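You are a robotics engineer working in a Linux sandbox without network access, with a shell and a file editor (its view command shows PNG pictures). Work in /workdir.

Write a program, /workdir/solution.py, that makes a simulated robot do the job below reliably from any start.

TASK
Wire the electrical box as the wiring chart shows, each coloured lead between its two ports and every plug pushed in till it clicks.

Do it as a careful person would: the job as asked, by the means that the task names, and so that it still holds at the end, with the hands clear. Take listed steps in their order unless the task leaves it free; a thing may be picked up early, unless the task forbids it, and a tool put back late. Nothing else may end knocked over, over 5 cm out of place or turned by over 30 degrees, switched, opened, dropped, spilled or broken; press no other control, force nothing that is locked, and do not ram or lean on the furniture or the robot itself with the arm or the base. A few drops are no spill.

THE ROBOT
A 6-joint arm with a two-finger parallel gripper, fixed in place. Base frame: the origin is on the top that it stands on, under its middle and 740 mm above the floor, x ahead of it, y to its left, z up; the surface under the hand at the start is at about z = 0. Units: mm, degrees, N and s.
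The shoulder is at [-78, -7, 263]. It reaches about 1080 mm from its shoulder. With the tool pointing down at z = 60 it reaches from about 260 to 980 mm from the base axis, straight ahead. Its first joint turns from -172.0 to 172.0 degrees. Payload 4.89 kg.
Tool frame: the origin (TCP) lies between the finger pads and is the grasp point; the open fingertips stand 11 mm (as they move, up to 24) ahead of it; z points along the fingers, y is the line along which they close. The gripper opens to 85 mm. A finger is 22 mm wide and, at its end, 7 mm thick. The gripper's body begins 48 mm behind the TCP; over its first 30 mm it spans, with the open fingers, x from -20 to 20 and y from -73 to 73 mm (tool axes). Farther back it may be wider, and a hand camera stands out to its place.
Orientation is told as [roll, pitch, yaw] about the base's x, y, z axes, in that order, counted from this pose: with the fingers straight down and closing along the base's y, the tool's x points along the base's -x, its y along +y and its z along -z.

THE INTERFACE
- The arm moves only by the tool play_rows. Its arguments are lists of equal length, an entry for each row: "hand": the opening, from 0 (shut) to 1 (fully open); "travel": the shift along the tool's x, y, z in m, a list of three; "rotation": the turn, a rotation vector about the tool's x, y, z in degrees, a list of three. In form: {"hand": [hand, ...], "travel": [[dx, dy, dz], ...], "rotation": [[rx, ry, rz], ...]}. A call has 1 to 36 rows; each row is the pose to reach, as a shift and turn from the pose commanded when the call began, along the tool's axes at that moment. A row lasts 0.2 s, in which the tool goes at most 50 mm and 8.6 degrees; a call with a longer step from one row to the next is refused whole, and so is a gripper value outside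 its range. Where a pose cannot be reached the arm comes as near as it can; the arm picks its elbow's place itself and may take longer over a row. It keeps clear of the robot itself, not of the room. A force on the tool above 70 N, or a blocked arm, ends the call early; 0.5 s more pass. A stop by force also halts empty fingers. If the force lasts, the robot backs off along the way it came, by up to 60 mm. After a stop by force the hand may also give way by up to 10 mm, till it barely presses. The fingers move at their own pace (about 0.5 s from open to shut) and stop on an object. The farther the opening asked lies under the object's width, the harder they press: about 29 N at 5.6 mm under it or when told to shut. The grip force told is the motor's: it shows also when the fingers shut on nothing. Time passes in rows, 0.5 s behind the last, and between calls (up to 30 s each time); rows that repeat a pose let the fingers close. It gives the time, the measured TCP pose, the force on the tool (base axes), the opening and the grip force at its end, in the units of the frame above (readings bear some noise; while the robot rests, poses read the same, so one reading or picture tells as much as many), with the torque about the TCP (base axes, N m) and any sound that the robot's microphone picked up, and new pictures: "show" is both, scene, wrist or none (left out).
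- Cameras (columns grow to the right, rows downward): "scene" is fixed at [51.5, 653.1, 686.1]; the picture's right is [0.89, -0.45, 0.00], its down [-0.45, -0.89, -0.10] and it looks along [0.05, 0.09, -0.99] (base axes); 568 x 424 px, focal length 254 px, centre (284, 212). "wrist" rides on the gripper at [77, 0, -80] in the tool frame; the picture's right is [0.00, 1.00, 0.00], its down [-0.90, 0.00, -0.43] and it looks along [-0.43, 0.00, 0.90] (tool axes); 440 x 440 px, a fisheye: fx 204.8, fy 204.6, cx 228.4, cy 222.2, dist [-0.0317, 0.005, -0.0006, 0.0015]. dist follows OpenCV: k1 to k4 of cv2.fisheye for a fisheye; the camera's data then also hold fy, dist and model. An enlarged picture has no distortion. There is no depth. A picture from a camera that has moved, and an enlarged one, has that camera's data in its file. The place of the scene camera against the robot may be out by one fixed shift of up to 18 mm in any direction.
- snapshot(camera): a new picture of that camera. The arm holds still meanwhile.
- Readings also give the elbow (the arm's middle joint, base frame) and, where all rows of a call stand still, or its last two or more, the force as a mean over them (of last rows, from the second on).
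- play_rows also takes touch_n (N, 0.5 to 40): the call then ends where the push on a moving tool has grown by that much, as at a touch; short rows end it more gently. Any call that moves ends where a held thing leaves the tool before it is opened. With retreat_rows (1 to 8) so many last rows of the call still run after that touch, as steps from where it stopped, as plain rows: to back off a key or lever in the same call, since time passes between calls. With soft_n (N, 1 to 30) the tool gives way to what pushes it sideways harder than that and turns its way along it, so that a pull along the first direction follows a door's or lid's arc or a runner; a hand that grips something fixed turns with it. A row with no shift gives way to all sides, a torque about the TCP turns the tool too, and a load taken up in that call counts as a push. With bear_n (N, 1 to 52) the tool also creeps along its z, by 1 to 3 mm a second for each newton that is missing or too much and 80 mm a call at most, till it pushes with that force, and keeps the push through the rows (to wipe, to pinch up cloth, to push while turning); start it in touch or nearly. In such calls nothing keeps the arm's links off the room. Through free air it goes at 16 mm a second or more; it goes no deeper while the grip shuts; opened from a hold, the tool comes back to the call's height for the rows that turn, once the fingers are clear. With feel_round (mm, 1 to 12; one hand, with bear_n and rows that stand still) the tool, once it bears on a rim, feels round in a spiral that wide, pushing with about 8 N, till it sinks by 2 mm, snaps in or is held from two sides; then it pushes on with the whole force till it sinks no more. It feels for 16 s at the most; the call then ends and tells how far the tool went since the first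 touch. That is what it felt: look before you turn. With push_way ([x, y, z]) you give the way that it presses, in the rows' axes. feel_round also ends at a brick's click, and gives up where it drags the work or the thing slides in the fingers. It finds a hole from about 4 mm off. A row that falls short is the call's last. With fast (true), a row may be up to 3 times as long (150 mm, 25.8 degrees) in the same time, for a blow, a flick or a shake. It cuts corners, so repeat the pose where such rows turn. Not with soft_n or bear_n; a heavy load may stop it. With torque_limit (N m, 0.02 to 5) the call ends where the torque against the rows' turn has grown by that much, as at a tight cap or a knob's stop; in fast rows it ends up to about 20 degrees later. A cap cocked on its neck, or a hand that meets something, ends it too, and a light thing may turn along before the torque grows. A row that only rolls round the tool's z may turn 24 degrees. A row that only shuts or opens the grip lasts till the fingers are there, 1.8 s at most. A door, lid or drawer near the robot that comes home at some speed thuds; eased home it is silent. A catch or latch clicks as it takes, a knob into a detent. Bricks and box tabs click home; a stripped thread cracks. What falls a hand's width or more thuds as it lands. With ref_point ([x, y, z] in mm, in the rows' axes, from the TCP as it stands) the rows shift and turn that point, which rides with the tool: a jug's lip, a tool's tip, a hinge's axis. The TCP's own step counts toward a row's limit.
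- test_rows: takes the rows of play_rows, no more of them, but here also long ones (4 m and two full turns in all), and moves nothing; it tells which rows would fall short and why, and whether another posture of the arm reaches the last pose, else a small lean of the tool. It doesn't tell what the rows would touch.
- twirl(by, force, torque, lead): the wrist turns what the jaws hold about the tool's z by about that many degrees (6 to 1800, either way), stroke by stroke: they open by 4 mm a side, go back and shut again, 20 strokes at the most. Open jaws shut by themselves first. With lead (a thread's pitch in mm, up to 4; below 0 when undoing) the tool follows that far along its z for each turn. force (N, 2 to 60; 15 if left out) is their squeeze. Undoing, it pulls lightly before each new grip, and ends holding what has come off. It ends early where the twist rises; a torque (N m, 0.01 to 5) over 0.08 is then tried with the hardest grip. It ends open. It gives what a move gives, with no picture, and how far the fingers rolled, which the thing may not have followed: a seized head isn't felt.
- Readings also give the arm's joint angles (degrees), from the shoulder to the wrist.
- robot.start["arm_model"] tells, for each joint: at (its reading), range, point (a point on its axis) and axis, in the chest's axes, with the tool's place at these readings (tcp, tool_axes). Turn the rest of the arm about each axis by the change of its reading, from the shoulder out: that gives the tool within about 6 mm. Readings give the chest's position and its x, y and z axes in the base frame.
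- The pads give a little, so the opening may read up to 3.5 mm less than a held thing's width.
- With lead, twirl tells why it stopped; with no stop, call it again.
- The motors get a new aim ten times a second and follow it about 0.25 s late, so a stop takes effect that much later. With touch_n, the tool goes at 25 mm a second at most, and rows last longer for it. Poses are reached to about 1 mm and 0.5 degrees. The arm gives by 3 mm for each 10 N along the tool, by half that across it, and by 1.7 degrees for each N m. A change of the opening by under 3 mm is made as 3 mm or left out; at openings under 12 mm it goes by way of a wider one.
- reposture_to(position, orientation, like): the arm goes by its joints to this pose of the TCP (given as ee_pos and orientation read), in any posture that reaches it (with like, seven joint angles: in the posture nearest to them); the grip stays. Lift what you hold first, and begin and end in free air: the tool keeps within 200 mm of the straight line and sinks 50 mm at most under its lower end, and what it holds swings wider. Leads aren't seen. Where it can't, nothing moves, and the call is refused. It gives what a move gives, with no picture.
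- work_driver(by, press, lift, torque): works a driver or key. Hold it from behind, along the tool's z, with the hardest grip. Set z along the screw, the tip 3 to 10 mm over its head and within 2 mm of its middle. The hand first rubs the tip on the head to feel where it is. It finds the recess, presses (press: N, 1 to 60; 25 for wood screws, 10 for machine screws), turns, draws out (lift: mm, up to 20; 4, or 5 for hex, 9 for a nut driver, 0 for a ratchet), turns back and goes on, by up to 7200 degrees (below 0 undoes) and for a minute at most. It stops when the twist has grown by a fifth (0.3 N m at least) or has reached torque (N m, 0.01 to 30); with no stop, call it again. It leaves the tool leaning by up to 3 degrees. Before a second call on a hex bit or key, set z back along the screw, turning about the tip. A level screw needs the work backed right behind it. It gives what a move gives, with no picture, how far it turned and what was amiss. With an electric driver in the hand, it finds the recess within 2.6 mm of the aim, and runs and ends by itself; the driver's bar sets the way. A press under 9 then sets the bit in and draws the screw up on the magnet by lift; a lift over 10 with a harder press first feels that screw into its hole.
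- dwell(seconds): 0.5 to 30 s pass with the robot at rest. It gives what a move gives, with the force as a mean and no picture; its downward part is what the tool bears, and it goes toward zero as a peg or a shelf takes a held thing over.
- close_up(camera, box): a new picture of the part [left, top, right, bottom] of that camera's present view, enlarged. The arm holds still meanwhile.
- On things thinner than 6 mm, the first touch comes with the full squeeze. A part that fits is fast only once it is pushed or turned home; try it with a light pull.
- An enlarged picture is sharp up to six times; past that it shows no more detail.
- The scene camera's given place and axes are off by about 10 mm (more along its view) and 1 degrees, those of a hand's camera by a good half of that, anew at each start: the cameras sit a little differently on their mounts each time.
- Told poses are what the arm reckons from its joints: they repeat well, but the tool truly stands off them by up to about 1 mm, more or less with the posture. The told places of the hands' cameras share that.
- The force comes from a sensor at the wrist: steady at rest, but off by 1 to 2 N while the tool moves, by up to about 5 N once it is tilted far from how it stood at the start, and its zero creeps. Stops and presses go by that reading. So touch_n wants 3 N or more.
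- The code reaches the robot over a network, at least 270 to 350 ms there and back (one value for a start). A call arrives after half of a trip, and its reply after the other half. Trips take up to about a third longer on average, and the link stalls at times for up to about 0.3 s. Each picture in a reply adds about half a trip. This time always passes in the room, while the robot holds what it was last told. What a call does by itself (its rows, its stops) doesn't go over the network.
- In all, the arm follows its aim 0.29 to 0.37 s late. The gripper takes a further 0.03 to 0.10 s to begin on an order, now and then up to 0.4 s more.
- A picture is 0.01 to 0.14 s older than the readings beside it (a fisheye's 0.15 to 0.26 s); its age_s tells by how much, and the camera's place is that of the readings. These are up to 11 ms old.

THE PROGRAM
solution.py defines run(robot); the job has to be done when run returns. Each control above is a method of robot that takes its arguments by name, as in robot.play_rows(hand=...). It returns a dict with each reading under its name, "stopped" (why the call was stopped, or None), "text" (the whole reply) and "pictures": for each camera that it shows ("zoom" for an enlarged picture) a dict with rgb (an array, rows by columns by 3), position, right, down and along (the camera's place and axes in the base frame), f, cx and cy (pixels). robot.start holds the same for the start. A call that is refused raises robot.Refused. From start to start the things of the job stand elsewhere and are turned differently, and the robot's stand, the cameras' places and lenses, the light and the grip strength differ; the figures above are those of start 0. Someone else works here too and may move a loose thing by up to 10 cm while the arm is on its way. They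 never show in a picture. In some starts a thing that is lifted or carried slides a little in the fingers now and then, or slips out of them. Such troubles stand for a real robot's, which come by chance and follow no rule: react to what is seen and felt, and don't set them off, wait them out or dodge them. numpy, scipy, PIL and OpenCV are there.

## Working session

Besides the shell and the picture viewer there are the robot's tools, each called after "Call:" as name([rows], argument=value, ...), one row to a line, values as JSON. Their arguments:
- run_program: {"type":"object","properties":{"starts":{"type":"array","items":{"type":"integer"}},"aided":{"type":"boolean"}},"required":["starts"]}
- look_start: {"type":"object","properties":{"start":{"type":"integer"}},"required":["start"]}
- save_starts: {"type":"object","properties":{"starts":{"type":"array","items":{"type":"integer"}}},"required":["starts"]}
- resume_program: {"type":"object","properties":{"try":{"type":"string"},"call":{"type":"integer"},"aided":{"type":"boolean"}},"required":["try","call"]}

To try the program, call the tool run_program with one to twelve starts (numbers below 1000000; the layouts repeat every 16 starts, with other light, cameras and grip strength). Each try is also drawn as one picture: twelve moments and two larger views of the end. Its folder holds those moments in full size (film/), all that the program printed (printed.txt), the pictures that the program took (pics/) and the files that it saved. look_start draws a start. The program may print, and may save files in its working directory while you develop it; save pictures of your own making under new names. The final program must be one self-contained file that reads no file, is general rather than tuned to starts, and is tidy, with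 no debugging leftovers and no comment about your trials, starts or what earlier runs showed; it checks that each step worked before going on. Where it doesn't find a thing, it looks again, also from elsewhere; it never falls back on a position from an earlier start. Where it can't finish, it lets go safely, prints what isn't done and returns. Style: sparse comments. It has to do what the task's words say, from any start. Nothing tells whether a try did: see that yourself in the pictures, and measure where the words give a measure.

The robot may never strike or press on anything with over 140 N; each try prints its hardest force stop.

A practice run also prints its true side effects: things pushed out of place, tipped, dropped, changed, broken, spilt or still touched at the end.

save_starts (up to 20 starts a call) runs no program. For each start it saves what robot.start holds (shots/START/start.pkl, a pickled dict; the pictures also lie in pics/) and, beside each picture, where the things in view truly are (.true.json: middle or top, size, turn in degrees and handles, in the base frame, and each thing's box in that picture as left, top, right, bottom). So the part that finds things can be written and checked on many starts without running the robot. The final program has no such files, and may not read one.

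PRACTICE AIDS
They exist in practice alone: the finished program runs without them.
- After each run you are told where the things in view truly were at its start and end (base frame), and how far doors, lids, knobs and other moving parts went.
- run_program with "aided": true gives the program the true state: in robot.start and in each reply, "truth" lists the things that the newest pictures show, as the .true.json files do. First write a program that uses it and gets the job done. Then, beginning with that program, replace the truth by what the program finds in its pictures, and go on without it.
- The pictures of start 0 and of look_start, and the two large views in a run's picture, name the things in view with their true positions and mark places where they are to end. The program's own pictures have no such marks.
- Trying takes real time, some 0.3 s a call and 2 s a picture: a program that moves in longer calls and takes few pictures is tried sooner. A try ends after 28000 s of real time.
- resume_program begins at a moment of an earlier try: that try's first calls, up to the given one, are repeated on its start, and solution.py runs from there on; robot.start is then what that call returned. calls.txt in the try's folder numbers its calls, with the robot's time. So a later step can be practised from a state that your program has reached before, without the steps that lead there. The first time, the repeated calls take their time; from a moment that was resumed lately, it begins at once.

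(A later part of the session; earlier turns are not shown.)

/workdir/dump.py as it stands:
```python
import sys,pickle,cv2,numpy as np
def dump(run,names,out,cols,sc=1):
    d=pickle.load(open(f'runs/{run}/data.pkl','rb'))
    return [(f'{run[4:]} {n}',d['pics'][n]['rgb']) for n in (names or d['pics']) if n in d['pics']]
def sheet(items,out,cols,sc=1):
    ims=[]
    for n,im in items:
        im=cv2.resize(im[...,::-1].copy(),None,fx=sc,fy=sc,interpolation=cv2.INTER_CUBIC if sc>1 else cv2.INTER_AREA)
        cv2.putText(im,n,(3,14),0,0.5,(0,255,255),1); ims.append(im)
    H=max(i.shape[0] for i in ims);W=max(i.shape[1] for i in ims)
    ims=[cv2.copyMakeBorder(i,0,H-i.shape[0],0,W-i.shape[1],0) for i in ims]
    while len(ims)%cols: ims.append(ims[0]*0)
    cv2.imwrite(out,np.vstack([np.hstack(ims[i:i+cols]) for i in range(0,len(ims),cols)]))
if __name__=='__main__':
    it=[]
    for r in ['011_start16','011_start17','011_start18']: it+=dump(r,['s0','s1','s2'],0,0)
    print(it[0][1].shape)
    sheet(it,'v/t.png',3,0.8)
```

```bash
cd /workdir && sed -n 421,1000p src/g_job.py
```

```text
        sights = [sight]
        for _ in range(3):
            grasp, offset = self.reach_for(plug, sight, port)
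            sights.append(self.hand.look(plug.place + CORNERS * [30, 30, 7]))
            planned, plug = plug, settle_plug(plug, sights)
            log("nearer", sights[-1].view.number, plug)
            if plug.score < 0.65 * planned.score or np.linalg.norm(plug.place - planned.place) > 10:
                raise Trouble("the plug has been moved")
            if abs(plug.pose[4]) > 18 and not self.attempts[plug.colour]["tug"]:
                self.misses.append((plug.colour, plug.place))
                raise Trouble("the plug is propped up")
            if plug.on_side == planned.on_side and self.hand.approach(grasp.pose(plug)) is not None:
                self.hand.close_on(plug, grasp, offset)
                self.on_top(plug.colour)
                return self.hand.holds_flat and grasp in PLUGGING_GRASPS and self.hand.suits(port, self.hand.grip)
        raise Trouble("the plug lies otherwise than it seemed")

    def hanging_ways(self, plug, port):
        """Ways that lift a loose lead clear, slowly lest it swing, and lay its other end flat behind the lane of the port."""
        side, y = self.curl(plug), PORTS[port, 1]
        below = (self.table.partner(plug) or plug).place
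        for (inward, height), x, turned in itertools.product(((0.0, HANG), (0.3, HANG), (0.6, HANG - 30)), (LANE, LANE + 25), (60, 90, 30)):
            lift = pose_at((np.clip(below[0] + 30, -190, -90), below[1] * (1 - inward), 280), self.hand.held.upright[3] * (1 - inward))
            top = pose_at(np.array([x, y + side * 110 * (1 - inward), height]) + 45 * ahead(side * turned), side * turned)
            down = [shifted(top, -50 * UP), pose_at((x + 25, y, 170), 0.8 * top[3]), pose_at((-100, y, 70)), before(port)]
            yield [([lift], 30, 3), ([raised(lift, height)], 8, 2), ([top], 22, 5), (down, 25, 5)]

    def low_ways(self, goal):
        """Ways to a place in front of the box that keep a plugged cord slack, and draw it out from under others first."""
        now, anchor = self.hand.plug_pose, self.anchor(self.hand.held.colour)
        height = max(goal[2] + 30, 80)
        among_cords = self.hand.cords and now[0] > -165
        hub = goal[:2] if anchor is None else anchor[:2] - [150 if among_cords else 110, 0]
        for share, back in ((0.8 if among_cords else 0.3, 0), (0.6, 0), (0.3, 40), (0.9, 40)):
            start = pose_at([*(now[:2] + share * (hub - now[:2]) - [back, 0]), 115 if among_cords else min(height, 100)], now[3])
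            yield [([raised(now, 115)] * bool(among_cords) + [start, pose_at((min(goal[0], -120), goal[1], height), goal[3]),
                     shifted(goal, [-35 * (goal[2] > 30), 0, 10]), goal], 30, 3)]

    def resting_places(self):
        """Places that suit the cord of the held plug, each with the turn that leads there without a loop."""
        plug, anchor = self.hand.held, self.anchor(self.hand.held.colour)
        if anchor is None:
            heading = np.clip(wrap(plug.heading), -45, 45)
            for x, y in itertools.product(range(-110, -201, -30), range(-280, 281, 20)):
                yield pose_at((x, y, 30), heading), heading - wrap(plug.heading)
            return
        bent = wrap(plug.heading + 180)
        if abs(bent) > 120 and bent * (plug.place[1] - anchor[1]) > 0:
            bent -= math.copysign(360, bent)
        for side, (x, heading), aside in itertools.product((-1, 1), ((-195, 65), (-220, 85), (-245, 100), (-265, 115)), (30, 60, 90, 120, 145)):
            yield pose_at((x, anchor[1] + side * aside, 30), side * heading), side * (heading - 180) - bent

    def free_places(self, port):
        """Places with little else on them, from which the held plug can be taken for its port; best first."""
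        arm, hand, plug = self.arm, self.hand, self.hand.held
        strangers = [colour for colour in range(len(COLOURS)) if colour != plug.colour]

        def cost(option):
            place, swing = option
            litter = self.table.litter(strangers, [place[:3] - 20 * ahead(place[3]), place[:3] + 10 * ahead(place[3])], 65)
            return (np.linalg.norm(place[:2] - plug.place[:2]) / 75 + abs(swing) / 120 + 0.4 * litter
                    + 1.5 * max(0, self.tries_at(plug.colour, place[:3], 75) - 1))
        for place, swing in sorted(self.resting_places(), key=cost):
            held = [arm.unwound(compose(raised(place, height), hand.grip)) for height in (30, 80)]
            if abs(held[0][3] - arm.pose[3] - swing) > 90 or not arm.within_joints(held) or arm.clearance(held, GRASP_OPENING) < 12:
                continue
            there = Plug(plug.colour, shifted(place, (BODY[2] - 30) * UP))
            grasp = next((grasp for grasp in PLUGGING_GRASPS[::4] if self.direct(there, grasp, port)), None)
            poses = [shifted(grasp.pose(there), [0, 25 * side, 0]) for side in (-1, 1) if grasp]
            if poses and all(hand.approach(pose) is not None for pose in poses) and arm.reaches(poses):
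                yield place

    def transfer(self, plug, port):
        """Plugs a plug in; one that cannot be held for that is first laid where it can."""
        hand = self.hand
        if self.pick(plug, port):
            hand.carry(self.hanging_ways(plug, port) if self.anchor(plug.colour) is None else self.low_ways(before(port)))
            self.tried.add(port)
            hand.insert(port)
            self.note(port, plug.colour)
            self.attempts[plug.colour].clear()
            self.misses = [miss for miss in self.misses if miss[0] != plug.colour]
            log("SEATED", port)
        else:
            hand.carry(way for place in itertools.islice(self.free_places(port), 6) for way in self.low_ways(place))
            hand.lay_down(hand.plug_pose)
            log("STAGED")

    def pulls(self, colour, pose, hold):
        """Ways to pull an anchored cord so that its loose end follows onto the open mat, with their costs."""
        anchor, stub = self.anchor(colour), LEAD_LENGTH + 20 - hold.length
        strangers = [other for other in range(len(COLOURS)) if other != colour]
        for x, y in itertools.product(range(-130, -281, -15), range(-330, 331, 20)):
            goal = np.array([x, y, hold.point[2]])
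            span, trail = np.linalg.norm(goal - anchor), hold.end - goal
            if span < 0.85 * hold.length and np.linalg.norm(trail) > np.linalg.norm(hold.end - hold.point) + 45:
                end = goal + trail * min(1.0, stub / np.linalg.norm(trail))
                cost = abs(end[0] + 230) / 25 + max(0, abs(end[1]) - 280) / 25 + max(0, 0.7 * hold.length - span) / 40
                cost += np.linalg.norm(goal - hold.point) / 150 + 0.3 * self.table.litter(strangers, [goal, end], 50)
                goal = pose_at([x, y, pose[2] + 3], pose[3] + np.clip(wrap(bearing(trail) - bearing(hold.end - hold.point)), -45, 45))
                yield cost, [shifted((3 * pose + goal) / 4, 25 * UP), shifted(goal, 35 * UP), goal]

    def hauls(self, colour, pose):
        """Ways to lift a loose lead clear and lay it on a free strip of the mat, plugs towards the box, with their costs."""
        strangers = [other for other in range(len(COLOURS)) if other != colour]
        back = min(pose[0], max(pose[0] - 40, -260))
        for y in range(-340, 341, 20):
            cost = abs(y - pose[1]) / 200 + abs(y) / 300 + 0.3 * self.table.litter(strangers, [(-90, y), (-170, y)], 130)
            places = [(back, pose[1], 90), (back, pose[1], 290), (-100, y, 290), (-100, y, 215), (-215, y, 110), (-280, y, 45), (-285, y, 27)]
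            yield cost + 0.1 * self.table.litter(strangers, [(-90, y), (-260, y)], 100), [pose_at(place, pose[3]) for place in places]

    def tug(self, colour):
        """Brings a lead into the open by its cord, where its plugs are hidden or out of reach."""
        self.survey(0)
        arm, anchor = self.arm, self.anchor(colour)
        holds = self.table.cord_holds(colour, anchor)
        holds = holds[2 * self.attempts[colour]["tug"]::2][:12] + holds[:4]
        self.attempts[colour]["tug"] += 1
        for hold, flip in itertools.product(holds, (0, 180)):
            pose = pose_at([*hold.point[:2], FINGER_TIP + 1], hold.heading + flip)
            offset = self.hand.approach(pose)
            if offset is None:
                continue
            options = sorted(self.hauls(colour, pose) if anchor is None else self.pulls(colour, pose, hold), key=lambda pair: pair[0])
            ways = (way for _, way in options[:25] if arm.within_joints(way) and all(abs(arm.unwound(p)[3] - arm.unwound(pose)[3]) < 90 for p in way)
                    and arm.clearance(arm.line(pose, way, 15.0), GRASP_OPENING, also=self.hand.cords) > 4)
            for way in itertools.islice(ways, 3):
                if arm.travel(shifted(pose, offset), GRASP_OPENING, then=[pose, *way]):
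                    log("TUG", COLOURS[colour], pose, hold.length, hold.end, way[-1])
                    self.hand.take_cord(colour, pose)
                    arm.go(way, step=12, ease=4, rest=1)
                    self.hand.release()
                    self.on_top(colour)
                    return
        raise Trouble("no part of the cord can be taken")

    def step(self, vantage):
        """Does the next thing that the pictures call for; returns the vantage to look from next, or None at the end."""
        if self.tried:
            self.inspect(vantage)
        due = self.due()
        if self.seated and (not due or min(due.values()) > 5 and max(self.seated) < 6 and not self.gauged):
            for port, plug in self.gauge().items():
                log("PROUD", port, plug)
                self.presses[port] += 1
                self.hand.press_again(plug, port)
                return 0
            self.gauged = True
        if not due:
            return None
        self.survey(vantage)
        colour, plug = self.choose(due)
        if plug is None and vantage == 0:
            return 1 + self.attempts[colour]["tug"] % 2
        self.attempts[colour]["all"] += 1
        if plug is None:
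            self.tug(colour)
        else:
            log("next", plug, due[colour])
            self.misses.append((colour, plug.place))
            self.transfer(plug, due[colour])
        return 0

    def work(self):
        vantage = 0
        for _ in range(ROUNDS):
            try:
                vantage = self.step(vantage)
            except (Trouble, self.arm.robot.Refused) as trouble:
                log("TROUBLE", trouble)
                self.hand.let_go()
                vantage = 0
            if vantage is None:
                break
        self.visit(SURVEY_POSES, 0)


def run(robot):
    job = None
    try:
        job = Job(Arm(robot))
        job.work()
    except (Trouble, robot.Refused) as trouble:
        print("Stopped:", trouble)
    if job is None:
        print("Not done: no lead is plugged in.")
        return
    job.survey(0)  # debug
    missing = [f"{COLOURS[colour]} in {PORT_NAMES[port]}" for colour in range(len(COLOURS)) for port in job.open_ports(colour)]
    print("Not done: " + ", ".join(missing) if missing else "All six leads are plugged in as the chart shows.")
```

```bash
cd /workdir && cat src/c_bench.py src/d_plugs.py src/e_chart.py src/z_debug.py src/y_resume.py
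```

```text
# ---------------------------------------------------------------- finding the bench and the ports

def mat_frames(pictures):
    """Likely bench frames, best first, from the dark mat on the table and the blue wall behind it."""
    cell, n = 6.0, 220
    points = grid([-n * cell, -n * cell, 0], [cell, 0, 0], [0, cell, 0], 2 * n + 1, 2 * n + 1)
    layers = []
    for picture, mount in pictures:
        view = View(picture, Frame(), mount)
        rgb, seen = view.sample(points).astype(np.float32) + 4, view.sees(points)
        grey = seen & (rgb.min(2) > 0.67 * rgb.max(2)) & (rgb.max(2) > 45)
        blue = seen & (rgb[..., 2] > 1.5 * rgb[..., 0])
        layers.append(np.dstack([np.log(rgb.mean(2)), grey, blue]).astype(np.float32))
    deep, wide = (int(round(half / cell)) for half in MAT_HALF)
    found = []
    for heading in np.arange(0, 180, 2.0):
        spin = cv2.getRotationMatrix2D((n, n), heading, 1)
        score, wall = 0, 0
        for layer in layers:
            light, grey, blue = np.moveaxis(cv2.warpAffine(layer, spin, layer.shape[:2]), 2, 0)
            wall = wall + blue
            for axis, half, span, weight in ((1, deep, (3, 2 * wide), 1.0), (0, wide, (2 * deep, 3), 0.6)):
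                rise = np.roll(light, -2, axis) - np.roll(light, 2, axis)
                rise *= (np.roll(grey, -2, axis) > 0.9) & (np.roll(grey, 2, axis) > 0.9)
                for side in (1, -1):
                    edge = cv2.boxFilter(np.clip((side * rise - 0.15) / 0.25, 0, 1), -1, span)
                    score = score + weight * np.roll(edge, -side * half, axis)
        v, u = np.unravel_index(np.argmax(score), score.shape)
        band = wall[max(v - wide, 0):v + wide]
        facing = heading if band[:, u + 85:u + 130].sum() >= band[:, max(u - 130, 0):max(u - 85, 0)].sum() else heading - 180
        found.append((score[v, u], turn([heading, 0, 0]) @ [(u - n) * cell, (v - n) * cell, 0], facing))
    _, middle, heading = max(found, key=lambda f: f[0])
    return [Frame(*(middle - MAT_MIDDLE * ahead(h)), wrap(h)) for h in (heading, heading + 180)]


def hole_response(view, middle, half_y, half_z, scale):
    """How much each place of the port face around a point looks like a dark hole in a light frame."""
    y, z = np.meshgrid(np.arange(-10 * scale, 10 * scale + 1), np.arange(-8 * scale, 8 * scale + 1))
    hole = np.clip(6.2 * scale - abs(y) + 0.5, 0, 1) * np.clip(4.2 * scale - abs(z) + 0.5, 0, 1)
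    pattern = cv2.GaussianBlur((1 - hole).astype(np.float32), (0, 0), 0.4 * scale)
    points = grid(middle + [0, -half_y - 10, -half_z - 8], [0, 1 / scale, 0], [0, 0, 1 / scale],
                  2 * (half_y + 10) * scale + 1, 2 * (half_z + 8) * scale + 1)
    face = view.sample(points, view.rgb.astype(np.float32).mean(2))
    response = cv2.matchTemplate(face, pattern, cv2.TM_CCOEFF_NORMED)
    inner = points[8 * scale:-8 * scale, 10 * scale:-10 * scale]
    return response * view.sees(inner, 6), inner


def first_ports(view):
    """Matches the holes in a wide picture to the pattern of ports: {port: pixel}."""
    response, points = hole_response(view, np.array([0, 0, 70.0]), 330, 110, 2)
    peaks = points[(response > 0.72) & (response == cv2.dilate(response, np.ones((21, 21))))][:80]
    holes, model = peaks[:, 1] + 1j * peaks[:, 2], PORTS[:, 1] + 1j * PORTS[:, 2]
    best, best_score = {}, 7.0
    for (a, b), (i, j) in itertools.product(itertools.permutations(holes, 2), ((0, 4), (1, 5), (1, 4), (7, 10))):
        scale = (b - a) / (model[j] - model[i])
        if not 0.75 < abs(scale) < 1.3 or abs(np.angle(scale)) > 0.25:
            continue
        gaps = np.abs((a + scale * (model - model[i]))[:, None] - holes)
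        score = np.sum(np.clip(1.3 - gaps.min(1) / 8, 0, 1))
        if score > best_score:
            best_score = score
            best = {k: view.project(peaks[gaps[k].argmin()]) for k in range(12) if gaps[k].min() < 8}
    return best


def port_pixels(view, reach):
    """The exact pixel of each port that shows within reach (mm) of where it is expected."""
    found = {}
    for k in np.flatnonzero(view.sees(PORTS, 10)):
        response, points = hole_response(view, PORTS[k], reach, reach, 4)
        v, u = np.unravel_index(np.argmax(response), response.shape)
        if response[v, u] > 0.88 and 0 < v < response.shape[0] - 1 and 0 < u < response.shape[1] - 1:
            fine = [0.5 * (a - c) / (a - 2 * b + c) for a, b, c in (response[v, u - 1:u + 2], response[v - 1:v + 2, u])]
            found[k] = view.project(points[v, u] + np.array([0, *fine]) / 4)
    return found


def adjust(sightings, frame, mount):
    """The bench frame and the camera's mount that best explain all sightings of the ports."""
    def residuals(values):
        errors = [View(picture, Frame(*values[:4]), values[4:]).project(PORTS[list(found)]) - list(found.values())
                  for picture, found in sightings if found]
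        return np.concatenate([np.concatenate(errors).ravel(), values[2:3] / 3, values[4:7] / 30, values[7:] / 2])
    fit = least_squares(residuals, np.concatenate([frame.values, mount]), loss="soft_l1", f_scale=0.5)
    return Frame(*fit.x[:4]), fit.x[4:], float(np.sqrt(np.mean(fit.fun ** 2)))


FURNITURE = (Block((0, -248, 0), (75, 248, 168)), Block((75, -230, 0), (150, 230, 120)),
             Block((345, -900, 0), (400, 900, 1000)))
CHART_ROOM = Block((-110, -260, -300), (230, 235, 3), (20, -480, 95, -5, 58, 0))
CALIBRATION_POSES = ((-170, 0, 200, 0, 35, 0), (-110, 90, 140, 0, 45, 0), (-110, 50, 150, -35, 35, 0),
                     (-110, 0, 230, 0, 5, 0), (-110, -60, 150, 35, 35, 0), (-110, -90, 140, 0, 45, 0),
                     (-90, 0, 110, 0, 35, 0))


def find_box(arm):
    """Finds the box from afar, then looks at its ports from several sides to calibrate the camera."""
    pictures = [(picture, None) for picture in arm.robot.start["pictures"].values()]
    for attempt in range(3):
        for frame in mat_frames(pictures):
            arm.frame = frame
            high = pose_at([-200, (0, 120, -120)[attempt], 350], 0, 10)
            if arm.follow([raised(arm.pose, 360), high], opening=FULL_OPEN, rest=1):
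                continue
            view = arm.look(PORTS, 30)
            sightings = [(view.picture, first_ports(view))]
            if sightings[0][1]:
                arm.frame, arm.mount, _ = adjust(sightings, arm.frame, arm.mount)
                arm.solids = [*FURNITURE, CHART_ROOM]
                if calibrate(arm, sightings):
                    return
            pictures = pictures[-2:] + [(arm.snapshot().picture, None)]
        pictures.append((arm.robot.snapshot(camera="scene")["pictures"]["scene"], None))
    raise Trouble("the box was not found")


def calibrate(arm, sightings):
    for pose in np.array(CALIBRATION_POSES, float):
        if arm.clearance(arm.line(arm.pose, [pose], 15.0), FULL_OPEN, True) < 20 or arm.follow([pose], rest=2):
            continue
        facing = pose[1] - pose[0] * math.tan(math.radians(pose[3]))
        view = arm.look(PORTS[np.abs(PORTS[:, 1] - facing) < min(200, 40 + 0.8 * pose[2])], 10)
        sightings.append((view.picture, port_pixels(view, 12)))
        arm.frame, arm.mount, _ = adjust(sightings, arm.frame, arm.mount)
    sightings = [(picture, port_pixels(View(picture, arm.frame, arm.mount), 3)) for picture, _ in sightings]
    if sum(len(found) >= 4 for _, found in sightings) < 4:
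        return False
    arm.frame, arm.mount, error = adjust(sightings, arm.frame, arm.mount)
    log("CAL", arm.frame.values, arm.mount, error)
    return error < 0.8


# ---------------------------------------------------------------- seeing plugs

CORNERS = np.array(list(itertools.product((-1, 1), repeat=3)), float)
RING = np.array([[0, math.cos(a), math.sin(a)] for a in np.arange(12) * math.pi / 6])
PARTS = {"body": np.concatenate([CORNERS * (BODY - 1.5 * (1 - np.eye(3)[i])) for i in range(3)]),
         "nose": CORNERS * NOSE + [BODY[0] + NOSE[0], 0, 0],
         "cone": np.concatenate([RING * 3.75 + [-BODY[0], 0, 0], RING * 2.9 + [-BODY[0] - 6.7, 0, 0]])}
GROUND = grid([TABLE_EDGE + 8, -440, 0], [6, 0, 0], [0, 6, 0], 55, 148).reshape(-1, 3)
TABLE_GAIN = 0.38
CELL = 1.5
HEADINGS = np.arange(-180.0, 180.0, 10.0)


def on_mat(points, margin=0.0):
    return (np.abs(points[..., 0] - MAT_MIDDLE) < MAT_HALF[0] + margin) & (np.abs(points[..., 1]) < MAT_HALF[1] + margin)


def opponents(rgb):
    r, g, b = np.moveaxis(np.log(rgb + 12.0), -1, 0)
    return (r - (g + b) / 2) + 0.866j * (g - b)


def neutral_tint(view):
    """The camera's colour cast, from the bluish mat."""
    points = GROUND[view.sees(GROUND) & on_mat(GROUND)]
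    return opponents(np.median(view.sample(points), 0)) + 0.018 + 0.01j


class Sight:
    """A view taken apart into brightness and the colours of the leads."""

    def __init__(self, view, tint):
        self.view = view
        rgb = cv2.GaussianBlur(view.rgb.astype(np.float32), (0, 0), 0.6)
        colour = opponents(rgb) - tint
        off_hue = np.abs(wrap(np.angle(colour, deg=True)[..., None] - HUES))
        self.chroma = np.abs(colour).astype(np.float32)
        self.kind = np.where(off_hue.min(2) < 30, off_hue.argmin(2), -1)
        self.light = np.log(rgb.max(2) + 12)
        ground = GROUND[view.sees(GROUND)]
        levels = view.sample(ground, self.light) - TABLE_GAIN * ~on_mat(ground) if len(ground) > 20 else self.light
        self.mat_light = float(np.median(levels))

    def mask(self, colour):
        if colour == WHITE:
            return ramp(self.chroma, 0.16, 0.09) * ramp(self.light - self.mat_light, 0.1, 0.28)
        return ramp(self.chroma, 0.07, 0.15) * (self.kind == colour)

    def leads(self, points, hidden=()):
        """For each colour, how surely a lead shows at the points; white is told only from the dark mat."""
        shown = np.ones(self.light.shape, np.float32)
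        for plug in hidden:
            plug.paint(self.view, shown, 0, 3)
        masks = np.array([self.view.sample(points, self.mask(colour) * shown) for colour in range(len(COLOURS))])
        masks[WHITE] *= on_mat(points, -6)
        return masks * self.view.sees(points)

    def cores(self, points):
        """False on a map's cells where colour has only bled from a lead nearby."""
        chroma = self.view.sample(points, self.chroma)
        return (chroma > 0.6 * cv2.dilate(chroma, np.ones((9, 9)))) | (self.view.sample(points, self.mask(WHITE)) > 0.5)

    def tone(self, colour):
        """Falls at the outline of a plug of this colour."""
        if colour == WHITE:
            return self.light - 1.5 * np.clip(self.chroma - 0.08, 0, 0.3)
        return np.sqrt(self.chroma * (self.kind == colour) + np.float32(0.1))


class Plug:
    def __init__(self, colour, pose, score=0.0):
        self.colour, self.pose, self.score = colour, np.array(pose, float), score
        self.place, self.heading, self.axes = self.pose[:3], self.pose[3], turn(self.pose[3:])
        roll = wrap(2 * self.pose[5]) / 2
        self.on_side = abs(roll) > 65
        self.half_width, self.half_height = BODY[[2, 1]] if self.on_side else BODY[1:]
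        askew = roll - math.copysign(90, roll) * self.on_side
        propped = self.place[2] > self.half_height + 1.8 or abs(self.pose[4]) > 5
        height = max(self.place[2], self.half_height + BODY[0] * abs(self.axes[2, 0])) if propped else self.half_height
        lean = np.interp(abs(askew), (12, 12.1, 20, 44, 60), (0, 12, 20, 20, 34))
        self.upright = pose_at([*self.place[:2], height], wrap(self.heading), self.pose[4] * propped, math.copysign(lean, askew))

    def points(self, local):
        return self.place + np.asarray(local, float) @ self.axes.T

    def hull(self, view, part="body"):
        return cv2.convexHull(view.project(self.points(PARTS[part])).astype(np.float32))

    def paint(self, view, image, value, grow=0):
        for part in PARTS:
            hull = self.hull(view, part).round().astype(np.int32)
            cv2.fillConvexPoly(image, hull, value)
            cv2.polylines(image, [hull], True, value, 2 * grow + 1)

    def outline(self, view):
        """Points of the plug on its visible outline, their outward normals in the picture, and which are dark."""
        camera = (view.place - self.place) @ self.axes
        hulls = {part: self.hull(view, part) for part in PARTS}
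        in_front = {"nose": camera[0] > BODY[0], "cone": camera[0] < -BODY[0]}
        hiders = {"body": [part for part in in_front if in_front[part]],
                  "nose": [] if in_front["nose"] else ["body"], "cone": [] if in_front["cone"] else ["body"]}
        points, normals, dark = [], [], []
        for part, corners in PARTS.items():
            uv = view.project(self.points(corners))
            ring = cv2.convexHull(uv.astype(np.float32), returnPoints=False)[:, 0]
            lengths = np.linalg.norm(uv[np.roll(ring, -1)] - uv[ring], axis=1)
            ends = np.cumsum(lengths)
            for at in (np.arange(count := 48 if part == "body" else 14) + 0.5) / count * ends[-1]:
                k = int(np.searchsorted(ends, at))
                a, b, share = ring[k], ring[(k + 1) % len(ring)], 1 - (ends[k] - at) / lengths[k]
                pixel, (du, dv) = uv[a] + share * (uv[b] - uv[a]), (uv[b] - uv[a]) / lengths[k]
                if all(cv2.pointPolygonTest(hulls[other], tuple(pixel), False) < 0 for other in hiders[part]):
                    points.append(corners[a] + share * (corners[b] - corners[a]))
                    normals.append(np.array([dv, -du]) * np.sign(np.dot([dv, -du], pixel - uv.mean(0))))
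                    dark.append(part != "body")
        return np.array(points), np.array(normals), np.array(dark)


def outline_scorer(plug, sight, blur):
    """A function that rates poses near the plug's by the contrast along the outline, blurred over so many mm."""
    view = sight.view
    points, normals, dark = plug.outline(view)
    across = np.linalg.norm(np.ptp(view.project(plug.place + view.axes[:, :2].T * [[0.7], [-0.7]]), axis=0)) / 1.4
    reach = max(blur * across, 0.9)
    layers = cv2.GaussianBlur(np.dstack([sight.tone(plug.colour), -sight.light]), (0, 0), 0.5 * reach)
    layer = dark.astype(int)
    either_way = 0.6 if plug.colour == WHITE else 0.0

    def score(poses):
        uv = view.project(poses[:, None, :3] + points @ turn(poses[:, 3:]).transpose(0, 2, 1))
        drop = (pixels(layers, uv - reach * normals) - pixels(layers, uv + reach * normals))[:, np.arange(len(layer)), layer]
        drop = np.maximum(drop, -either_way * drop * ~dark)
        return np.mean(drop / (drop + np.where(dark, 0.35, 0.2)), 1)
    return score


def strain(poses, likely, freedom):
    return 0.012 * np.log1p(np.sum(((poses - likely) / freedom) ** 2, -1))


def fit_plug(plug, sights, spread, blurs=(1.6, 0.8, 0.4), rest=None):
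    """Moves a plug till its outline fits the pictures; rest draws it to a pose that it is likely to have."""
    noise = np.random.default_rng(0)
    spread = np.array(spread, float)
    step = np.diag(spread)
    for blur in blurs:
        scorers = [outline_scorer(plug, sight, blur) for sight in sights]
        pose = plug.pose
        for _ in range(5):
            moves = noise.standard_normal((110, 6)) @ step
            moves[0] = 0
            poses = pose + np.concatenate([moves[:, :3] @ turn([plug.heading, 0, 0]).T, moves[:, 3:]], 1)
            scores = np.mean([scorer(poses) for scorer in scorers], 0)
            best = np.argsort((0 if rest is None else strain(poses, *rest)) - scores)[:16]
            pose = poses[best[:8]].mean(0)
            values, vectors = np.linalg.eigh(0.7 * moves[best].T @ moves[best] / len(best) + 0.2 * step.T @ step)
            step = (vectors * np.sqrt(np.maximum(values, 0))).T
        plug = Plug(plug.colour, pose, float(np.mean([scorer(pose[None]) for scorer in scorers])))
        step = np.linalg.qr(np.concatenate([step, np.diag(0.12 * blur * spread)]))[1]
    return plug


@functools.cache
def plug_kernels():
    """For each heading, the kernels that pick out a plug's body, its surroundings, and its dark ends."""
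    offsets = grid([-36, -36, 0], [CELL, 0, 0], [0, CELL, 0], 49, 49).reshape(-1, 3)
    x, y, _ = np.moveaxis(offsets @ turn([[heading, 0, 0] for heading in HEADINGS]), -1, 0)

    def zone(at_x, half_x, at_y, half_y):
        weights = ramp(half_x - np.abs(x - at_x), -0.7, 0.7) * ramp(half_y - np.abs(np.abs(y) - at_y), -0.7, 0.7)
        return (weights / weights.sum(1, keepdims=True)).astype(np.float32).T
    nose, cord = zone(22, 4, 0, 5), zone(-29, 4, 0, 1.8)
    ends = 0.5 * zone(-20, 2.5, 0, 2.5) + 0.25 * nose - 0.25 * cord - 0.3 * zone(-22, 4, 8, 3) - 0.2 * zone(23, 4, 12, 3)
    return zone(0, 15, 0, 7), 0.15 * cord - 0.2 * nose - 0.2 * zone(0, 14, 14, 3), ends


def find_plugs(sight, colour, low, high, seated, solids):
    """The loose plugs of a colour that lie between two corners on the table, best first."""
    view, low = sight.view, np.array(low, float) - 36
    points = grid([*low, 11], [CELL, 0, 0], [0, CELL, 0], *((np.array(high) + 36 - low) / CELL).astype(int))
    free = np.ones(sight.light.shape, np.float32)
    for plug in seated:
        plug.paint(view, free, 0, 2)
    valid = view.sees(points) * view.sample(points, free) * np.all([solid.distance(points - [8, 0, 0]) > 0 for solid in solids], 0)
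    body = (view.sample(points, sight.mask(colour)) * valid).astype(np.float32)
    hollows = cv2.morphologyEx(view.sample(points, sight.light), cv2.MORPH_BLACKHAT, np.ones((11, 11)))
    dark = (ramp(hollows, 0.1, 0.55) * valid).astype(np.float32)
    likely = (cv2.blur(body, (9, 9)) > 0.55) & (cv2.dilate(dark, np.ones((33, 33))) > 0.3)
    v, u = np.nonzero(likely[24:-24, 24:-24])
    if not len(v):
        return []
    body, dark = (sliding_window_view(layer, (49, 49))[v, u].reshape(len(v), -1) for layer in (body, dark))
    inner, around, ends = plug_kernels()
    match = (body @ inner) ** 2 * (0.45 + body @ around + dark @ ends)
    places, found = points[v + 24, u + 24] - 4 * UP, []
    while match.max() > 0.45 and len(found) < 8:
        k, first = np.unravel_index(match.argmax(), match.shape)
        gaps = np.linalg.norm(places - places[k], axis=1)
        for way in (first, (first + len(HEADINGS) // 2) % len(HEADINGS)):
            plug = fit_plug(Plug(colour, pose_at(places[k], HEADINGS[way])), [sight], (2.5, 2.5, 0, 6, 0, 0), (1.6, 0.8))
            plug.score += 0.5 * match[gaps < 4, way].max()
            found.append(plug)
        match[gaps < 14] = 0
    return distinct(found)


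def distinct(plugs):
    """Leaves out the plugs that claim a part of a better one."""
    spine = [[x, 0, 0] for x in (-20, -8, 0, 8, 21)]
    kept = []
    for plug in sorted(plugs, key=lambda p: -p.score):
        if all(np.linalg.norm(plug.points(spine)[:, None] - other.points(spine), axis=2).min() > 7.5 for other in kept):
            kept.append(plug)
    return kept


def settle_plug(plug, sights):
    """The exact pose of a plug on the table: flat, on its side, or propped up and twisted by a cord."""
    fits = []
    for roll, height, freedom in ((0, BODY[2], 1), (90, BODY[1], 1), (30, 13, 2.5), (-30, 13, 2.5), (65, 13, 2.5), (-65, 13, 2.5)):
        start = pose_at([*plug.place[:2], height], plug.heading, 8 * (1 - freedom), roll)
        rest = start, np.array([1e3, 1e3, 1.0, 1e3, 3.0, 5.0]) * freedom ** 2
        fit = fit_plug(Plug(plug.colour, start), sights, (2, 2, 0, 4, 0, 0), (1.6, 0.7))
        fit = fit_plug(fit, sights, (1.5, 1, 1.5 * freedom, 2, 4 * freedom, 6 * freedom), (1.2, 0.6, 0.35), rest)
        fits.append((fit.score - 0.015 * (freedom - 1), fit))
    return max(fits, key=lambda pair: pair[0])[1]


# ---------------------------------------------------------------- the chart

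CHART = np.array([95.0, -480.0, 95.0, -8.0, 58.0, 0.0])
CHART_MARKS = np.array([[up, pitch * (2.5 - i), 0] for pitch, up in ((55.0, 0), (66.0, 123)) for i in range(6)])
CHART_POSES = ((-130, -220, 330, -35, 55, 0), (-160, -150, 340, -40, 55, 0), (-150, -280, 230, -25, 60, 0),
               (-200, -60, 330, -50, 50, 0), (-60, -200, 380, -60, 50, 0))


def chart_pose(sight):
    """Finds the sheet beside the box by its dark strip of port numbers and the coloured ends of its lines."""
    edges = [((x, y), (step, 0)) for x, step in ((7, 1), (-37, -1)) for y in np.arange(-165, 166, 55)]
    edges += [((x, 172 * side), (0, side)) for x in (-4, -15, -26) for side in (-1, 1)]
    points, normals = (np.pad(part, ((0, 0), (0, 1))) for part in np.array(edges, float).transpose(1, 0, 2))
    painted = cv2.GaussianBlur(ramp(sight.chroma, 0.07, 0.15), (0, 0), 2.5)
    pose = CHART
    for spans, counts, reach in (((126, 84, 16), (43, 29, 17), 6.0), ((8, 8, 2), (9, 9, 9), 2.5)):
        moves = np.array(list(itertools.product(*(np.linspace(-s, s, n) for s, n in zip(spans, counts)))))
        poses = pose + np.pad(np.insert(moves, 2, 0, 1), ((0, 0), (0, 2)))

        def sample(local, image):
            return sight.view.sample(poses[:, None, :3] + local @ turn(poses[:, 3:]).transpose(0, 2, 1), image)
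        strip = np.tanh((sample(points + reach * normals, sight.light) - sample(points - reach * normals, sight.light)) / 0.5)
        marks = sample(CHART_MARKS, painted) - sample(CHART_MARKS + [16, 0, 0] * np.sign(CHART_MARKS[:, :1] - 60), painted)
        pose = poses[(np.clip(strip, 0, 1).mean(1) + marks.mean(1)).argmax()]
    return pose


def chart_wiring(sight, pose):
    """The lower and upper port of each colour, or None where more than one end in a row is unclear."""
    patch = grid([-4, -4, 0], [2, 0, 0], [0, 2, 0], 5, 5).reshape(-1, 3)
    points = pose[:3] + (CHART_MARKS[:, None] + patch) @ turn(pose[3:]).T
    light = sight.view.sample(points, sight.light)
    shares = np.array([sight.view.sample(points, sight.mask(colour)) for colour in range(WHITE)])
    white = (1 - shares.sum(0)) * (light > np.median(light) - 0.2)
    shares = (np.concatenate([shares, [white]]) * sight.view.sees(points)).mean(2)
    wiring = np.stack([linear_sum_assignment(-shares[:, row:row + 6])[1] + row for row in (0, 6)], 1)
    one_white = np.sort(shares[WHITE].reshape(2, 6))[:, -2].max() < 0.3
    return wiring if one_white and np.sort(np.take_along_axis(shares, wiring, 1), 0)[1].min() > 0.6 else None


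def read_chart(arm, tint):
    corners = CHART[:3] + np.array([[x, y, 0] for x in (-110, 190) for y in (-250, 250)]) @ turn(CHART[3:]).T
    for pose in np.array(CHART_POSES, float):
        if arm.travel(pose, FULL_OPEN):
            sight = Sight(arm.look(corners), tint)
            place = chart_pose(sight)
            wiring = chart_wiring(sight, place)
            if wiring is not None:
                arm.solids = [*FURNITURE, Block((-108, -222, -200), (212, 220, 3), place)]
                return wiring
    raise Trouble("the chart could not be read")


import pickle as _pk
_n = [0]
def log(*a):
    def f(x):
        if isinstance(x, Plug): return f"<{COLOURS[x.colour]} {f(x.pose)} {x.score:.2f}>"
        if isinstance(x, np.ndarray): return "[" + " ".join(f(v) for v in x.tolist()) + "]"
        if isinstance(x, (list, tuple)): return "(" + " ".join(f(v) for v in x) + ")"
        if isinstance(x, (float, np.floating)): return f"{x:.2f}" if abs(x) < 2 else f"{x:.1f}"
        return str(x)
    with open("log.txt", "a") as o: print(f"{_arm[0].reading['time']:.0f}s" if _arm else "", *[f(x) for x in a], file=o)
_arm = []
_init = Arm.__init__
def _new(self, robot):
    _init(self, robot); _arm.append(self)
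Arm.__init__ = _new
_look = Arm.look
def _keep(self, *a, **k):
    v = _look(self, *a, **k); _n[0] += 1
    _pk.dump(dict(picture=v.picture, frame=self.frame.values, mount=self.mount, pose=self.pose, time=self.reading["time"]), open(f"look{_n[0]:03d}.pkl", "wb"))
    v.number = _n[0]
    return v
Arm.look = _keep

_play = Arm._play
def _told(self, rows, **k):
    s = _play(self, rows, **k)
    if s and "touch_n" not in k: log("STOP", s[:60], rows[-1], self.pose, self.force)
    return s
Arm._play = _told

def resumed(robot, frame, mount):
    class R:
        def __getattr__(self, k): return getattr(robot, k)
    r = R(); r.start = dict(robot.start)
    r.start["pictures"] = robot.snapshot(camera="wrist")["pictures"]
    if "ee_pos" not in r.start: r.start.update({k: v for k, v in robot.dwell(seconds=0.5).items() if k != "pictures"})
    r.start["arm_model"] = {'range': [[-170.0, 170.0], [-95.0, 112.0], [0.0, 0.0], [2.0, 164.0], [-66.0, 273.0], [-170.0, 170.0], [-175.0, 175.0]], 'point': [[60.0, 0.0, 0.0], [-77.8, -6.7, 0.0], [-77.8, -6.7, 0.0], [46.7, 128.8, 404.9], [28.1, 512.8, 328.5], [-98.7, 506.7, 328.5], [-103.6, 606.7, 228.6]], 'axis': [[0.0, 0.0, 1.0], [-0.9988, -0.0485, 0.0], [0.0, 0.0, 0.0], [-0.9988, -0.0485, 0.0], [0.9988, 0.0485, 0.0], [0.0485, -0.9988, -0.001], [0.0001, 0.001, -1.0]], 'tcp': [-103.6, 606.8, 86.6]}
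    r.start["chest position"] = [0.0, 0.0, 263.1]
    arm = Arm(r); arm.frame = Frame(*frame); arm.mount = np.array(mount); arm.solids = list(FURNITURE)
    return arm
```

```bash
cd /workdir && cat mk.sh ed.py rep.py t16.py t17.py t24.py; ls; ls -d tries/* 2>/dev/null | tail -30
```

```text
cat src/[a-h]_*.py ${1:+src/$1.py} src/z_debug.py > solution.py && python3 -c "import ast;ast.parse(open('solution.py').read())" && python3 -m pyflakes solution.py 2>/dev/null | head
def sub(path, old, new):
    s=open(path).read()
    assert s.count(old)==1, (path, old, s.count(old))
    open(path,'w').write(s.replace(old,new))
def between(path, a, b, new):
    s=open(path).read(); i=s.index(a); j=s.index(b,i) if b else len(s)
    open(path,'w').write(s[:i]+new+s[j:])
A,B,C,D,E,F,G=['/workdir/src/'+n+'.py' for n in 'a_base b_arm c_bench d_plugs e_chart f_table g_job'.split()]
import glob,re,sys,itertools
ab={'the plug has been moved':'moved','the plug is not where it was':'notthere','no part of the cord can be taken':'nohold','the plug is propped up':'propped','other leads lie on the plug':'covered','the fingers did not close on the plug':'noclose','the plug slipped out':'slip','there is no way to carry the plug':'nocarry','the plug did not go in':'notin','a finger came down on something':'finger','no grasp reaches the plug':'nograsp','the cord is not where it was':'nocord','the fingers did not close on the cord':'nopinch'}
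for r in sorted(glob.glob(f'runs/{sys.argv[1]}*')):
    out=[];k=-1
    for l in open(r+'/log.txt'):
        w=l.split()
        if w[1]=='survey': k+=1
        if w[1]=='next': out.append(f'|{k}{w[2][1]}')
        if w[1]=='SEATED': out.append('='+w[2])
        if w[1]=='STAGED': out.append('~')
        if w[1]=='TUG': out.append(f'|{k}TUG{w[2][0]}')
        if w[1] in('GONE','PROUD'): out.append(f' {w[1]}{w[2]}')
        if w[1]=='STOP': out.append(' STOP'+('F' if 'force' in l else 'L' if 'left' in l else 'R'))
        if w[1]=='TROUBLE': out.append(' '+ab.get(' '.join(w[2:]),' '.join(w[2:6])))
    print(r[5:],''.join(out),'OK' if 'All six' in open(r+'/printed.txt').read() else 'FAIL')
from sv import *
items=[]
for a in sys.argv[1:]:
    run,ks=a.split(':'); S=surveys(run)
    items+=[(f'{run[-2:]} {k}: {S[k][0]}s',mosaic(run,S[k][1],0.52)) for k in eval(ks+',') if k<len(S)]
sheet(items,'v/t.png',3,1)
from off import *
from dump import sheet
items=[]
for a in sys.argv[1:]:
    run,ks=a.split(':')
    for k in eval(ks+','):
        v=look(run,k); items.append((f'{run[-2:]} {k} {v.time:.0f}s',cv2.resize(v.rgb,(340,340),interpolation=cv2.INTER_AREA)))
sheet(items,'v/t.png',4,1)
from t12 import *
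def job(run,lay,seated):
    arm=fake(run,lay); J=Job.__new__(Job); J.arm=arm; J.wiring=W; J.seated={}; J.furniture=list(arm.solids); J.hand=Hand(arm,None)
    J.far=-np.sign((arm.frame.axes.T @ -arm.frame.origin)[1]); J.laid=np.zeros(6); J.misses=[]; J.attempts=[collections.Counter() for _ in COLOURS]
    for p in seated: J.note(p,int(np.argwhere(W==p)[0,0]))
    return J
if __name__=='__main__':
  for p in range(6):
    J=job('030_start48',0,[q for q in range(12) if q!=p and q!=W[W[:,0]==p][0,1]])
    pl=Plug(0,pose_at((0,0,7)))
    print(p,[(g.lean[:2],g.along,g.low,round(J.arm.clearance(compose(plug_at(p,SEATED),g.local(pl,True)),18))) for g in PLUGGING_GRASPS if g.along==-1.5 and g.low==1.5])
    print('   single uppers that bar', [q for q in range(6,12) if not job('030_start48',0,[q]).hand.suits(p,PLUGGING_GRASPS[0].local(pl,True))])
ba.py
ba2.py
cal6.pkl
cal6b.pkl
dump.py
e1.py
ed.py
exp1.py
exp2.py
exp3.py
expc.py
fake.py
lib.py
m1.py
m2.py
m3.py
matf.py
mk.sh
mont.py
off.py
pics
rep.py
rep.sh
runs
shots
solution.py
src
src_030
st.py
start0
sv.py
t1.py
t10.py
t11.py
t12.py
t13.py
t14.py
t15.py
t16.py
t17.py
t18.py
t19.py
t2.py
t20.py
t21.py
t22.py
t23.py
t24.py
t25.py
t26.py
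t27.py
t28.py
t29.py
t3.py
t4.py
t5.py
t6.py
t7.py
t8.py
t9.py
tile.py
v
```

```bash
cd /workdir && cp -r src src_031 && cat sv.py off.py t12.py fake.py | head -150; python3 rep.py 031; python3 rep.py 030; ls runs/031_start67 | head -20; df -h . | tail -1
```

```text
"""python3 sv.py run first count  -> rectified survey maps"""
from off import *
from dump import sheet
import re,sys
def surveys(run):
    out=[]
    for l in open(glob.glob(f'/workdir/runs/{run}*')[0]+'/log.txt'):
        m=re.match(r'(\d+)s survey (\d+)',l)
        if m: out.append((int(m[1]),int(m[2])))
    return out
def mosaic(run,n,sc=0.6,ylim=440):
    P=grid([40,ylim,3],[0,-1/sc,0],[-1/sc,0,0],int(2*ylim*sc),int(440*sc))
    im=np.zeros(P.shape,np.uint8)
    for k in (0,2,1):
        v=look(run,n+k); s=v.sees(P)
        if k==1: s&=np.abs(P[...,1])<165
        im[s]=v.sample(P)[s]
    return im
if __name__=='__main__':
    run=sys.argv[1]; S=surveys(run)
    idx=eval(sys.argv[2]) if len(sys.argv)>2 else range(len(S))
    sc=float(sys.argv[3]) if len(sys.argv)>3 else 0.5
    sheet([(f'{k}: {S[k][0]}s',mosaic(run,S[k][1],sc)) for k in idx if k<len(S)],'v/t.png',int(1400/(880*sc)),1)
import pickle,glob,sys,os
import numpy as np
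np.set_printoptions(precision=2,suppress=True,linewidth=170)
G={}
for f in sorted(glob.glob('/workdir/src/[a-h]_*.py')): exec(compile(open(f).read(),f,'exec'),G)
globals().update(G)
def load(run):
    d=pickle.load(open(f'/workdir/runs/{run}/data.pkl','rb'))
    fr=Frame(*d['frame']); d['F']=fr
    d['V']={k:View(p,fr,d['mount']) for k,p in d['pics'].items()}
    T=[]
    tr=[d['truth'][i] for i in sorted(d['truth']) if i<3]
    seen={}
    for t in tr:
        for th in (t['things'] if isinstance(t,dict) else t or []):
            if 'plug' in th['name']: seen[(th['name'],tuple(th['centre']))]=th
    for th in seen.values():
        c=fr.axes.T@(th['centre']-fr.origin); h=wrap(th['yaw']+90-fr.values[3])
        T.append((th['name'].split()[0],c-5.5*ahead(h),h))
    d['T']=T
    return d
RUNS=[os.path.basename(os.path.dirname(p)) for p in sorted(glob.glob('/workdir/runs/*/data.pkl'))]
def look(run,n):
    d=pickle.load(open(glob.glob(f'/workdir/runs/{run}*')[0]+f'/look{n:03d}.pkl','rb')); v=View(d['picture'],Frame(*d['frame']),d['mount']); v.pose=d['pose']; v.time=d['time']; return v
def nlooks(run): return len(glob.glob(f'/workdir/runs/{run}*/look*.pkl'))
from fake import *
from sv import surveys,mosaic
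from dump import sheet
import sys
def table(run,k,wanted=[1]*6):
    n=surveys(run)[k][1]; tint=neutral_tint(look(run,12))
    S=[Sight(look(run,n+i),tint) for i in range(3)]
    return Table(S,[(135,470),(-165,165),(-470,-135)],wanted,[],list(FURNITURE),lambda p:0),n
W=np.array([1,6,4,11,0,8,5,9,3,7,2,10]).reshape(6,2)
if __name__=='__main__':
  items=[]
  for run,k,c,anch in (('021_start16',7,2,1),('022_start19',23,1,1),('022_start19',5,5,0),('022_start19',12,4,0)):
    T,n=table(run,k); a=PORTS[W[c][0]]+[-40,0,0] if anch else None
    H=T.cord_holds(c,a); im=mosaic(run,n,0.8)
    print(run,k,len(H),[(h[0][:2].round().tolist(),round(h[1]),round(h[2])) for h in H[:3]])
    for i,(p,h,l) in enumerate(H[:10]):
        q=lambda p:(int((440-p[1])*0.8),int((40-p[0])*0.8))
        cv2.arrowedLine(im,q(p),q(p+20*ahead(h)),(255,0,255) if i else (0,0,0),1)
    items.append((run,im))
  sheet(items,'v/t.png',2,1)
from off import *
class R:
    class Refused(Exception): pass
    def __init__(s,k): s.start=pickle.load(open(f'/workdir/shots/{k}/start.pkl','rb'))
def fake(run,k):
    d=pickle.load(open(f'/workdir/runs/{run}/look012.pkl','rb'))
    a=Arm(R(k)); a.frame=Frame(*d['frame']); a.mount=d['mount']; a.solids=list(FURNITURE); return a
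031_start49 |0b slip|1r=1|2b=3|3y=0|4o=4|5w=2|6g=5|7g=9|8y propped|11TUGy nocord|12y=8|13w=10|14o~|15o=11|16b=7|17r=6 PROUD10 OK
031_start61 |0y=0|1o=4|2r=1|3w~|4b=3|5g=5|6w=2|7g=9|8b=7|9o=11|10y~|11w=10|12r=6|13y slip GONE1 GONE6 GONE7|14r notin GONE3|15b the plug has slid|16r=1|17b the plug has slid|18b=3|19b=7|20r=6|23TUGy|24y=8 PROUD9 OK
031_start62 |0g=5|1y=0|2b=3|3o=4|4r=1|5w nocarry|6w nocarry STOPR STOPR|7w~|8w=2|9w~|10w=10|11r=6|12o=11|13g=9|14y the plug has slid|15y=8|16b=7 OK
031_start63 |0o=4|1y STOPL slip|2y=0|3b=3|4r=1|5g STOPR STOPR~|6g the plug has slid|7g=5|8w~|9w=2|10g=9|11w=10|12r=6|13b=7|14y=8|15o=11 OK
031_start64 |0y=0|1b=3|2o=4|3r=1|4w=2|5g~|6g~|7g=5|8g=9|9r=6|10w=10|11o=11|12b~|13y=8|14b=7 OK
031_start66 |0o=4|1r=1|2y=0|3w~|4w~|5g~|6g=5|7w=2|8b~|9b=3|10g=9|11y=8|12b=7|13w=10|14r=6|15o=11 OK
031_start67 |0o=4|1r=1|2y the plug has slid|3g=5|4y=0|5w~|6w~|7w~|8b~|9b STOPF slip|10b=3|12w covered|15TUGw|16w~|17w covered|18w covered|19w covered|22TUGw|23w finger|24w~|25b=7|26g=9|27o=11|28y=8|29r=6 FAIL
031_start68 |0b=3|1o=4|2w=2|3r=1|4g the plug has slid STOPR STOPR|5y=0|6g nocarry|7g=5 PROUD1 PROUD5|8y=8|9g propped|10w~|11w=10|14TUGg|15o=11|16b=7|17r nocarry|18g~|19g~|20g noclose|21r nocarry|22g~|23g~|24g~|25g~|26g the plug has slid|29TUGr|30r~|31r~|32r=6|33g notin|34g notin FAIL
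031_start69 |0o=4|1r=1|2y=0|3w=2|4b=3|5g~|6g=5|7w=10|8b=7|9g=9|12TUGy|13o=11|14y=8|15r~|18TUGr|19r=6 OK
031_start70 |0r=1|1y=0|2o~|3o=4|4w=2|5b=3|6g~|7g~|8g=5|9g=9|10b=7|11w notin|12r the plug has slid|13y=8|15w~|17o=11 nohold nohold|24w~|25w~|26w~|27w noclose|29r nograsp|31r nograsp|33r nograsp|35r nograsp|38TUGr|39w nocarry nohold nohold|46w STOPL noclose|47w noclose|49r nograsp nohold|55TUGw|56w=10 nohold FAIL
031_start71 |0y=0|1r=1|2b=3|3o=4|4g=5|5w=2|6w~|7g=9|8w=10|9o=11|10b=7|11r=6|12y=8 OK
031_start72 |0r=1|1y=0|2b=3|3g=5|4w=2|5o~|6o=4|7o=11|8g=9|9w=10|10b=7|13TUGr stopped in row 11:|14r=6|15y~|16y=8 OK
030_start48 |0y=0|1b=3|2o=4|3r=1|4w=2|5g=5|6r=6|7g~|8w=10|9o=11|10b=7|11y~|12y=8|13g=9 OK
030_start49 |0o=4|1w=2|2b=3|3r=1|4y=0|5g=5|6g=9|7b=7|8y notin|9y~|10r=6|11w=10|12o=11|13y notin|14y~|15y notin|16y=8 PROUD3 OK
030_start54 |0o=4|1r=1|2w=2|3y STOPL slip|4y=0|5b=3|6g~|7g~|8g=5|9y=8|10g~|11g=9|12b=7|13o=11|14w=10|15r=6 OK
030_start60 |0b=3|1g=5|2r=1|3o=4|4y=0|5w~|6w=2|7w=10|8y=8|9r=6|10o=11|11g=9|12b=7 OK
030_start61 |0r=1|1b=3|2g=5|3y=0|4w=2|5o~|6o~|7o noclose|8o~|9o~|10o noclose|11o=4 GONE3|12b=3|13b=7|14o~|15o~|16w=10|17y=8|18r=6|19o~|20o~|21o~|22o~|23g=9|24o~|25o~|26o~|27o~|28o~|29o~ FAIL
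030_start62 |0r STOPL slip|1r=1|2y=0|3o=4|4w nocarry|6g nocarry|9TUGb|10b=3|11w nocarry STOPR STOPR|12w~|13w=2|14g nocarry|17TUGg|20TUGg|21g nograsp|22g nograsp|23g nograsp|24g notthere|25g notthere|27g notthere|29g notthere|31g notthere|32o=11|33y=8|34w=10|35b=7|36r~|37r=6 FAIL
030_start63 |0y=0|1b=3|2o=4|3r=1|4g STOPR STOPR~|5g notin|6g=5|7w~|8w=2 PROUD0|9g=9|10o=11|11w=10|12b=7|13y=8|14r notthere|17TUGr|18r slip GONE8|20r notthere nohold nohold nohold|30r notthere|32r notthere nohold|38TUGr|40r covered|43TUGy nopinch|46TUGr|47r=6|50TUGy stopped in row 11:|53TUGy GONE0|55y covered|57y covered|59y nograsp|61y covered|63y covered PROUD7 PROUD3 PROUD9 FAIL
030_start64 |0y=0|1o=4|2r=1|3w=2|4g=5|6b covered|9TUGb|10b finger|11b covered|12b finger|15TUGb stopped in row 10:|17b finger|18b finger|21TUGb|22b=3|23r=6|24b=7|25g=9|26o=11|27w=10|28y=8 OK
030_start65 |0o=4|1b the plug has slid|2b=3|3w=2|4r=1|5y=0|6g=5|7g=9|8y propped|9o=11|10r=6|13TUGy|14y=8|15w=10|16b=7 OK
030_start66 |0o=4|1r=1|2y=0|3w~|4w=2|5b~|6b covered|7b=3|8g~|9g=5|10y=8|11r=6|12w~|13g=9|14b~|15o=11|16b=7|17w~|18w~|19w~|20w~|21w~|22w~|25TUGw|26w notin|27w=10 OK
calls.txt
film
film.png
log.txt
look001.pkl
look002.pkl
look003.pkl
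look004.pkl
look005.pkl
look006.pkl
look007.pkl
look008.pkl
look009.pkl
look010.pkl
look011.pkl
look012.pkl
look013.pkl
look014.pkl
look015.pkl
look016.pkl
/dev/vda        252G  9.8G   72G  13% /
```

View /workdir/start0/pics/000_scene.png

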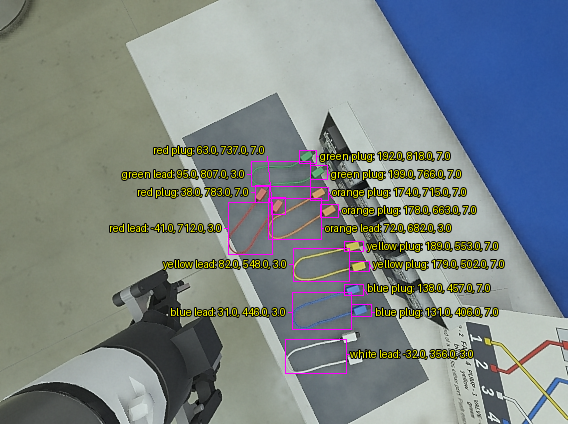

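```bash
cd /workdir && python3 t16.py 031_start70:0,1,2,3,4,5,6,7,8,9,10,11,12,13,15 && grep -v "costs\|survey" runs/031_start70/log.txt | sed -n '/g=9/,$p' | head -5; grep -n "next <white\|next <red" runs/031_start70/log.txt | head
```

```text
5:40s next <red [-128.3 222.0 7.0 25.5 0.00 0.00] 1.00> 1
53:265s next <white [-33.4 -301.1 7.0 -26.6 0.00 0.00] 1.02> 2
137:638s next <white [-276.3 102.4 7.0 119.8 0.00 0.00] 1.00> 10
160:767s next <red [-197.6 -4.7 7.0 -99.3 0.00 0.00] 0.96> 6
185:869s next <white [-186.4 -126.7 7.0 -0.99 0.00 0.00] 0.79> 10
221:1016s next <white [-225.9 -121.0 7.0 -56.7 0.00 0.00] 1.12> 10
230:1058s next <white [-242.1 -109.3 7.0 -69.3 0.00 0.00] 1.12> 10
239:1097s next <white [-205.0 -53.8 7.0 -57.0 0.00 0.00] 0.93> 10
248:1136s next <white [-238.9 48.3 7.0 -51.8 0.00 0.00] 1.14> 10
258:1173s next <red [-58.4 17.1 7.0 5.4 0.00 0.00] 0.65> 6
```

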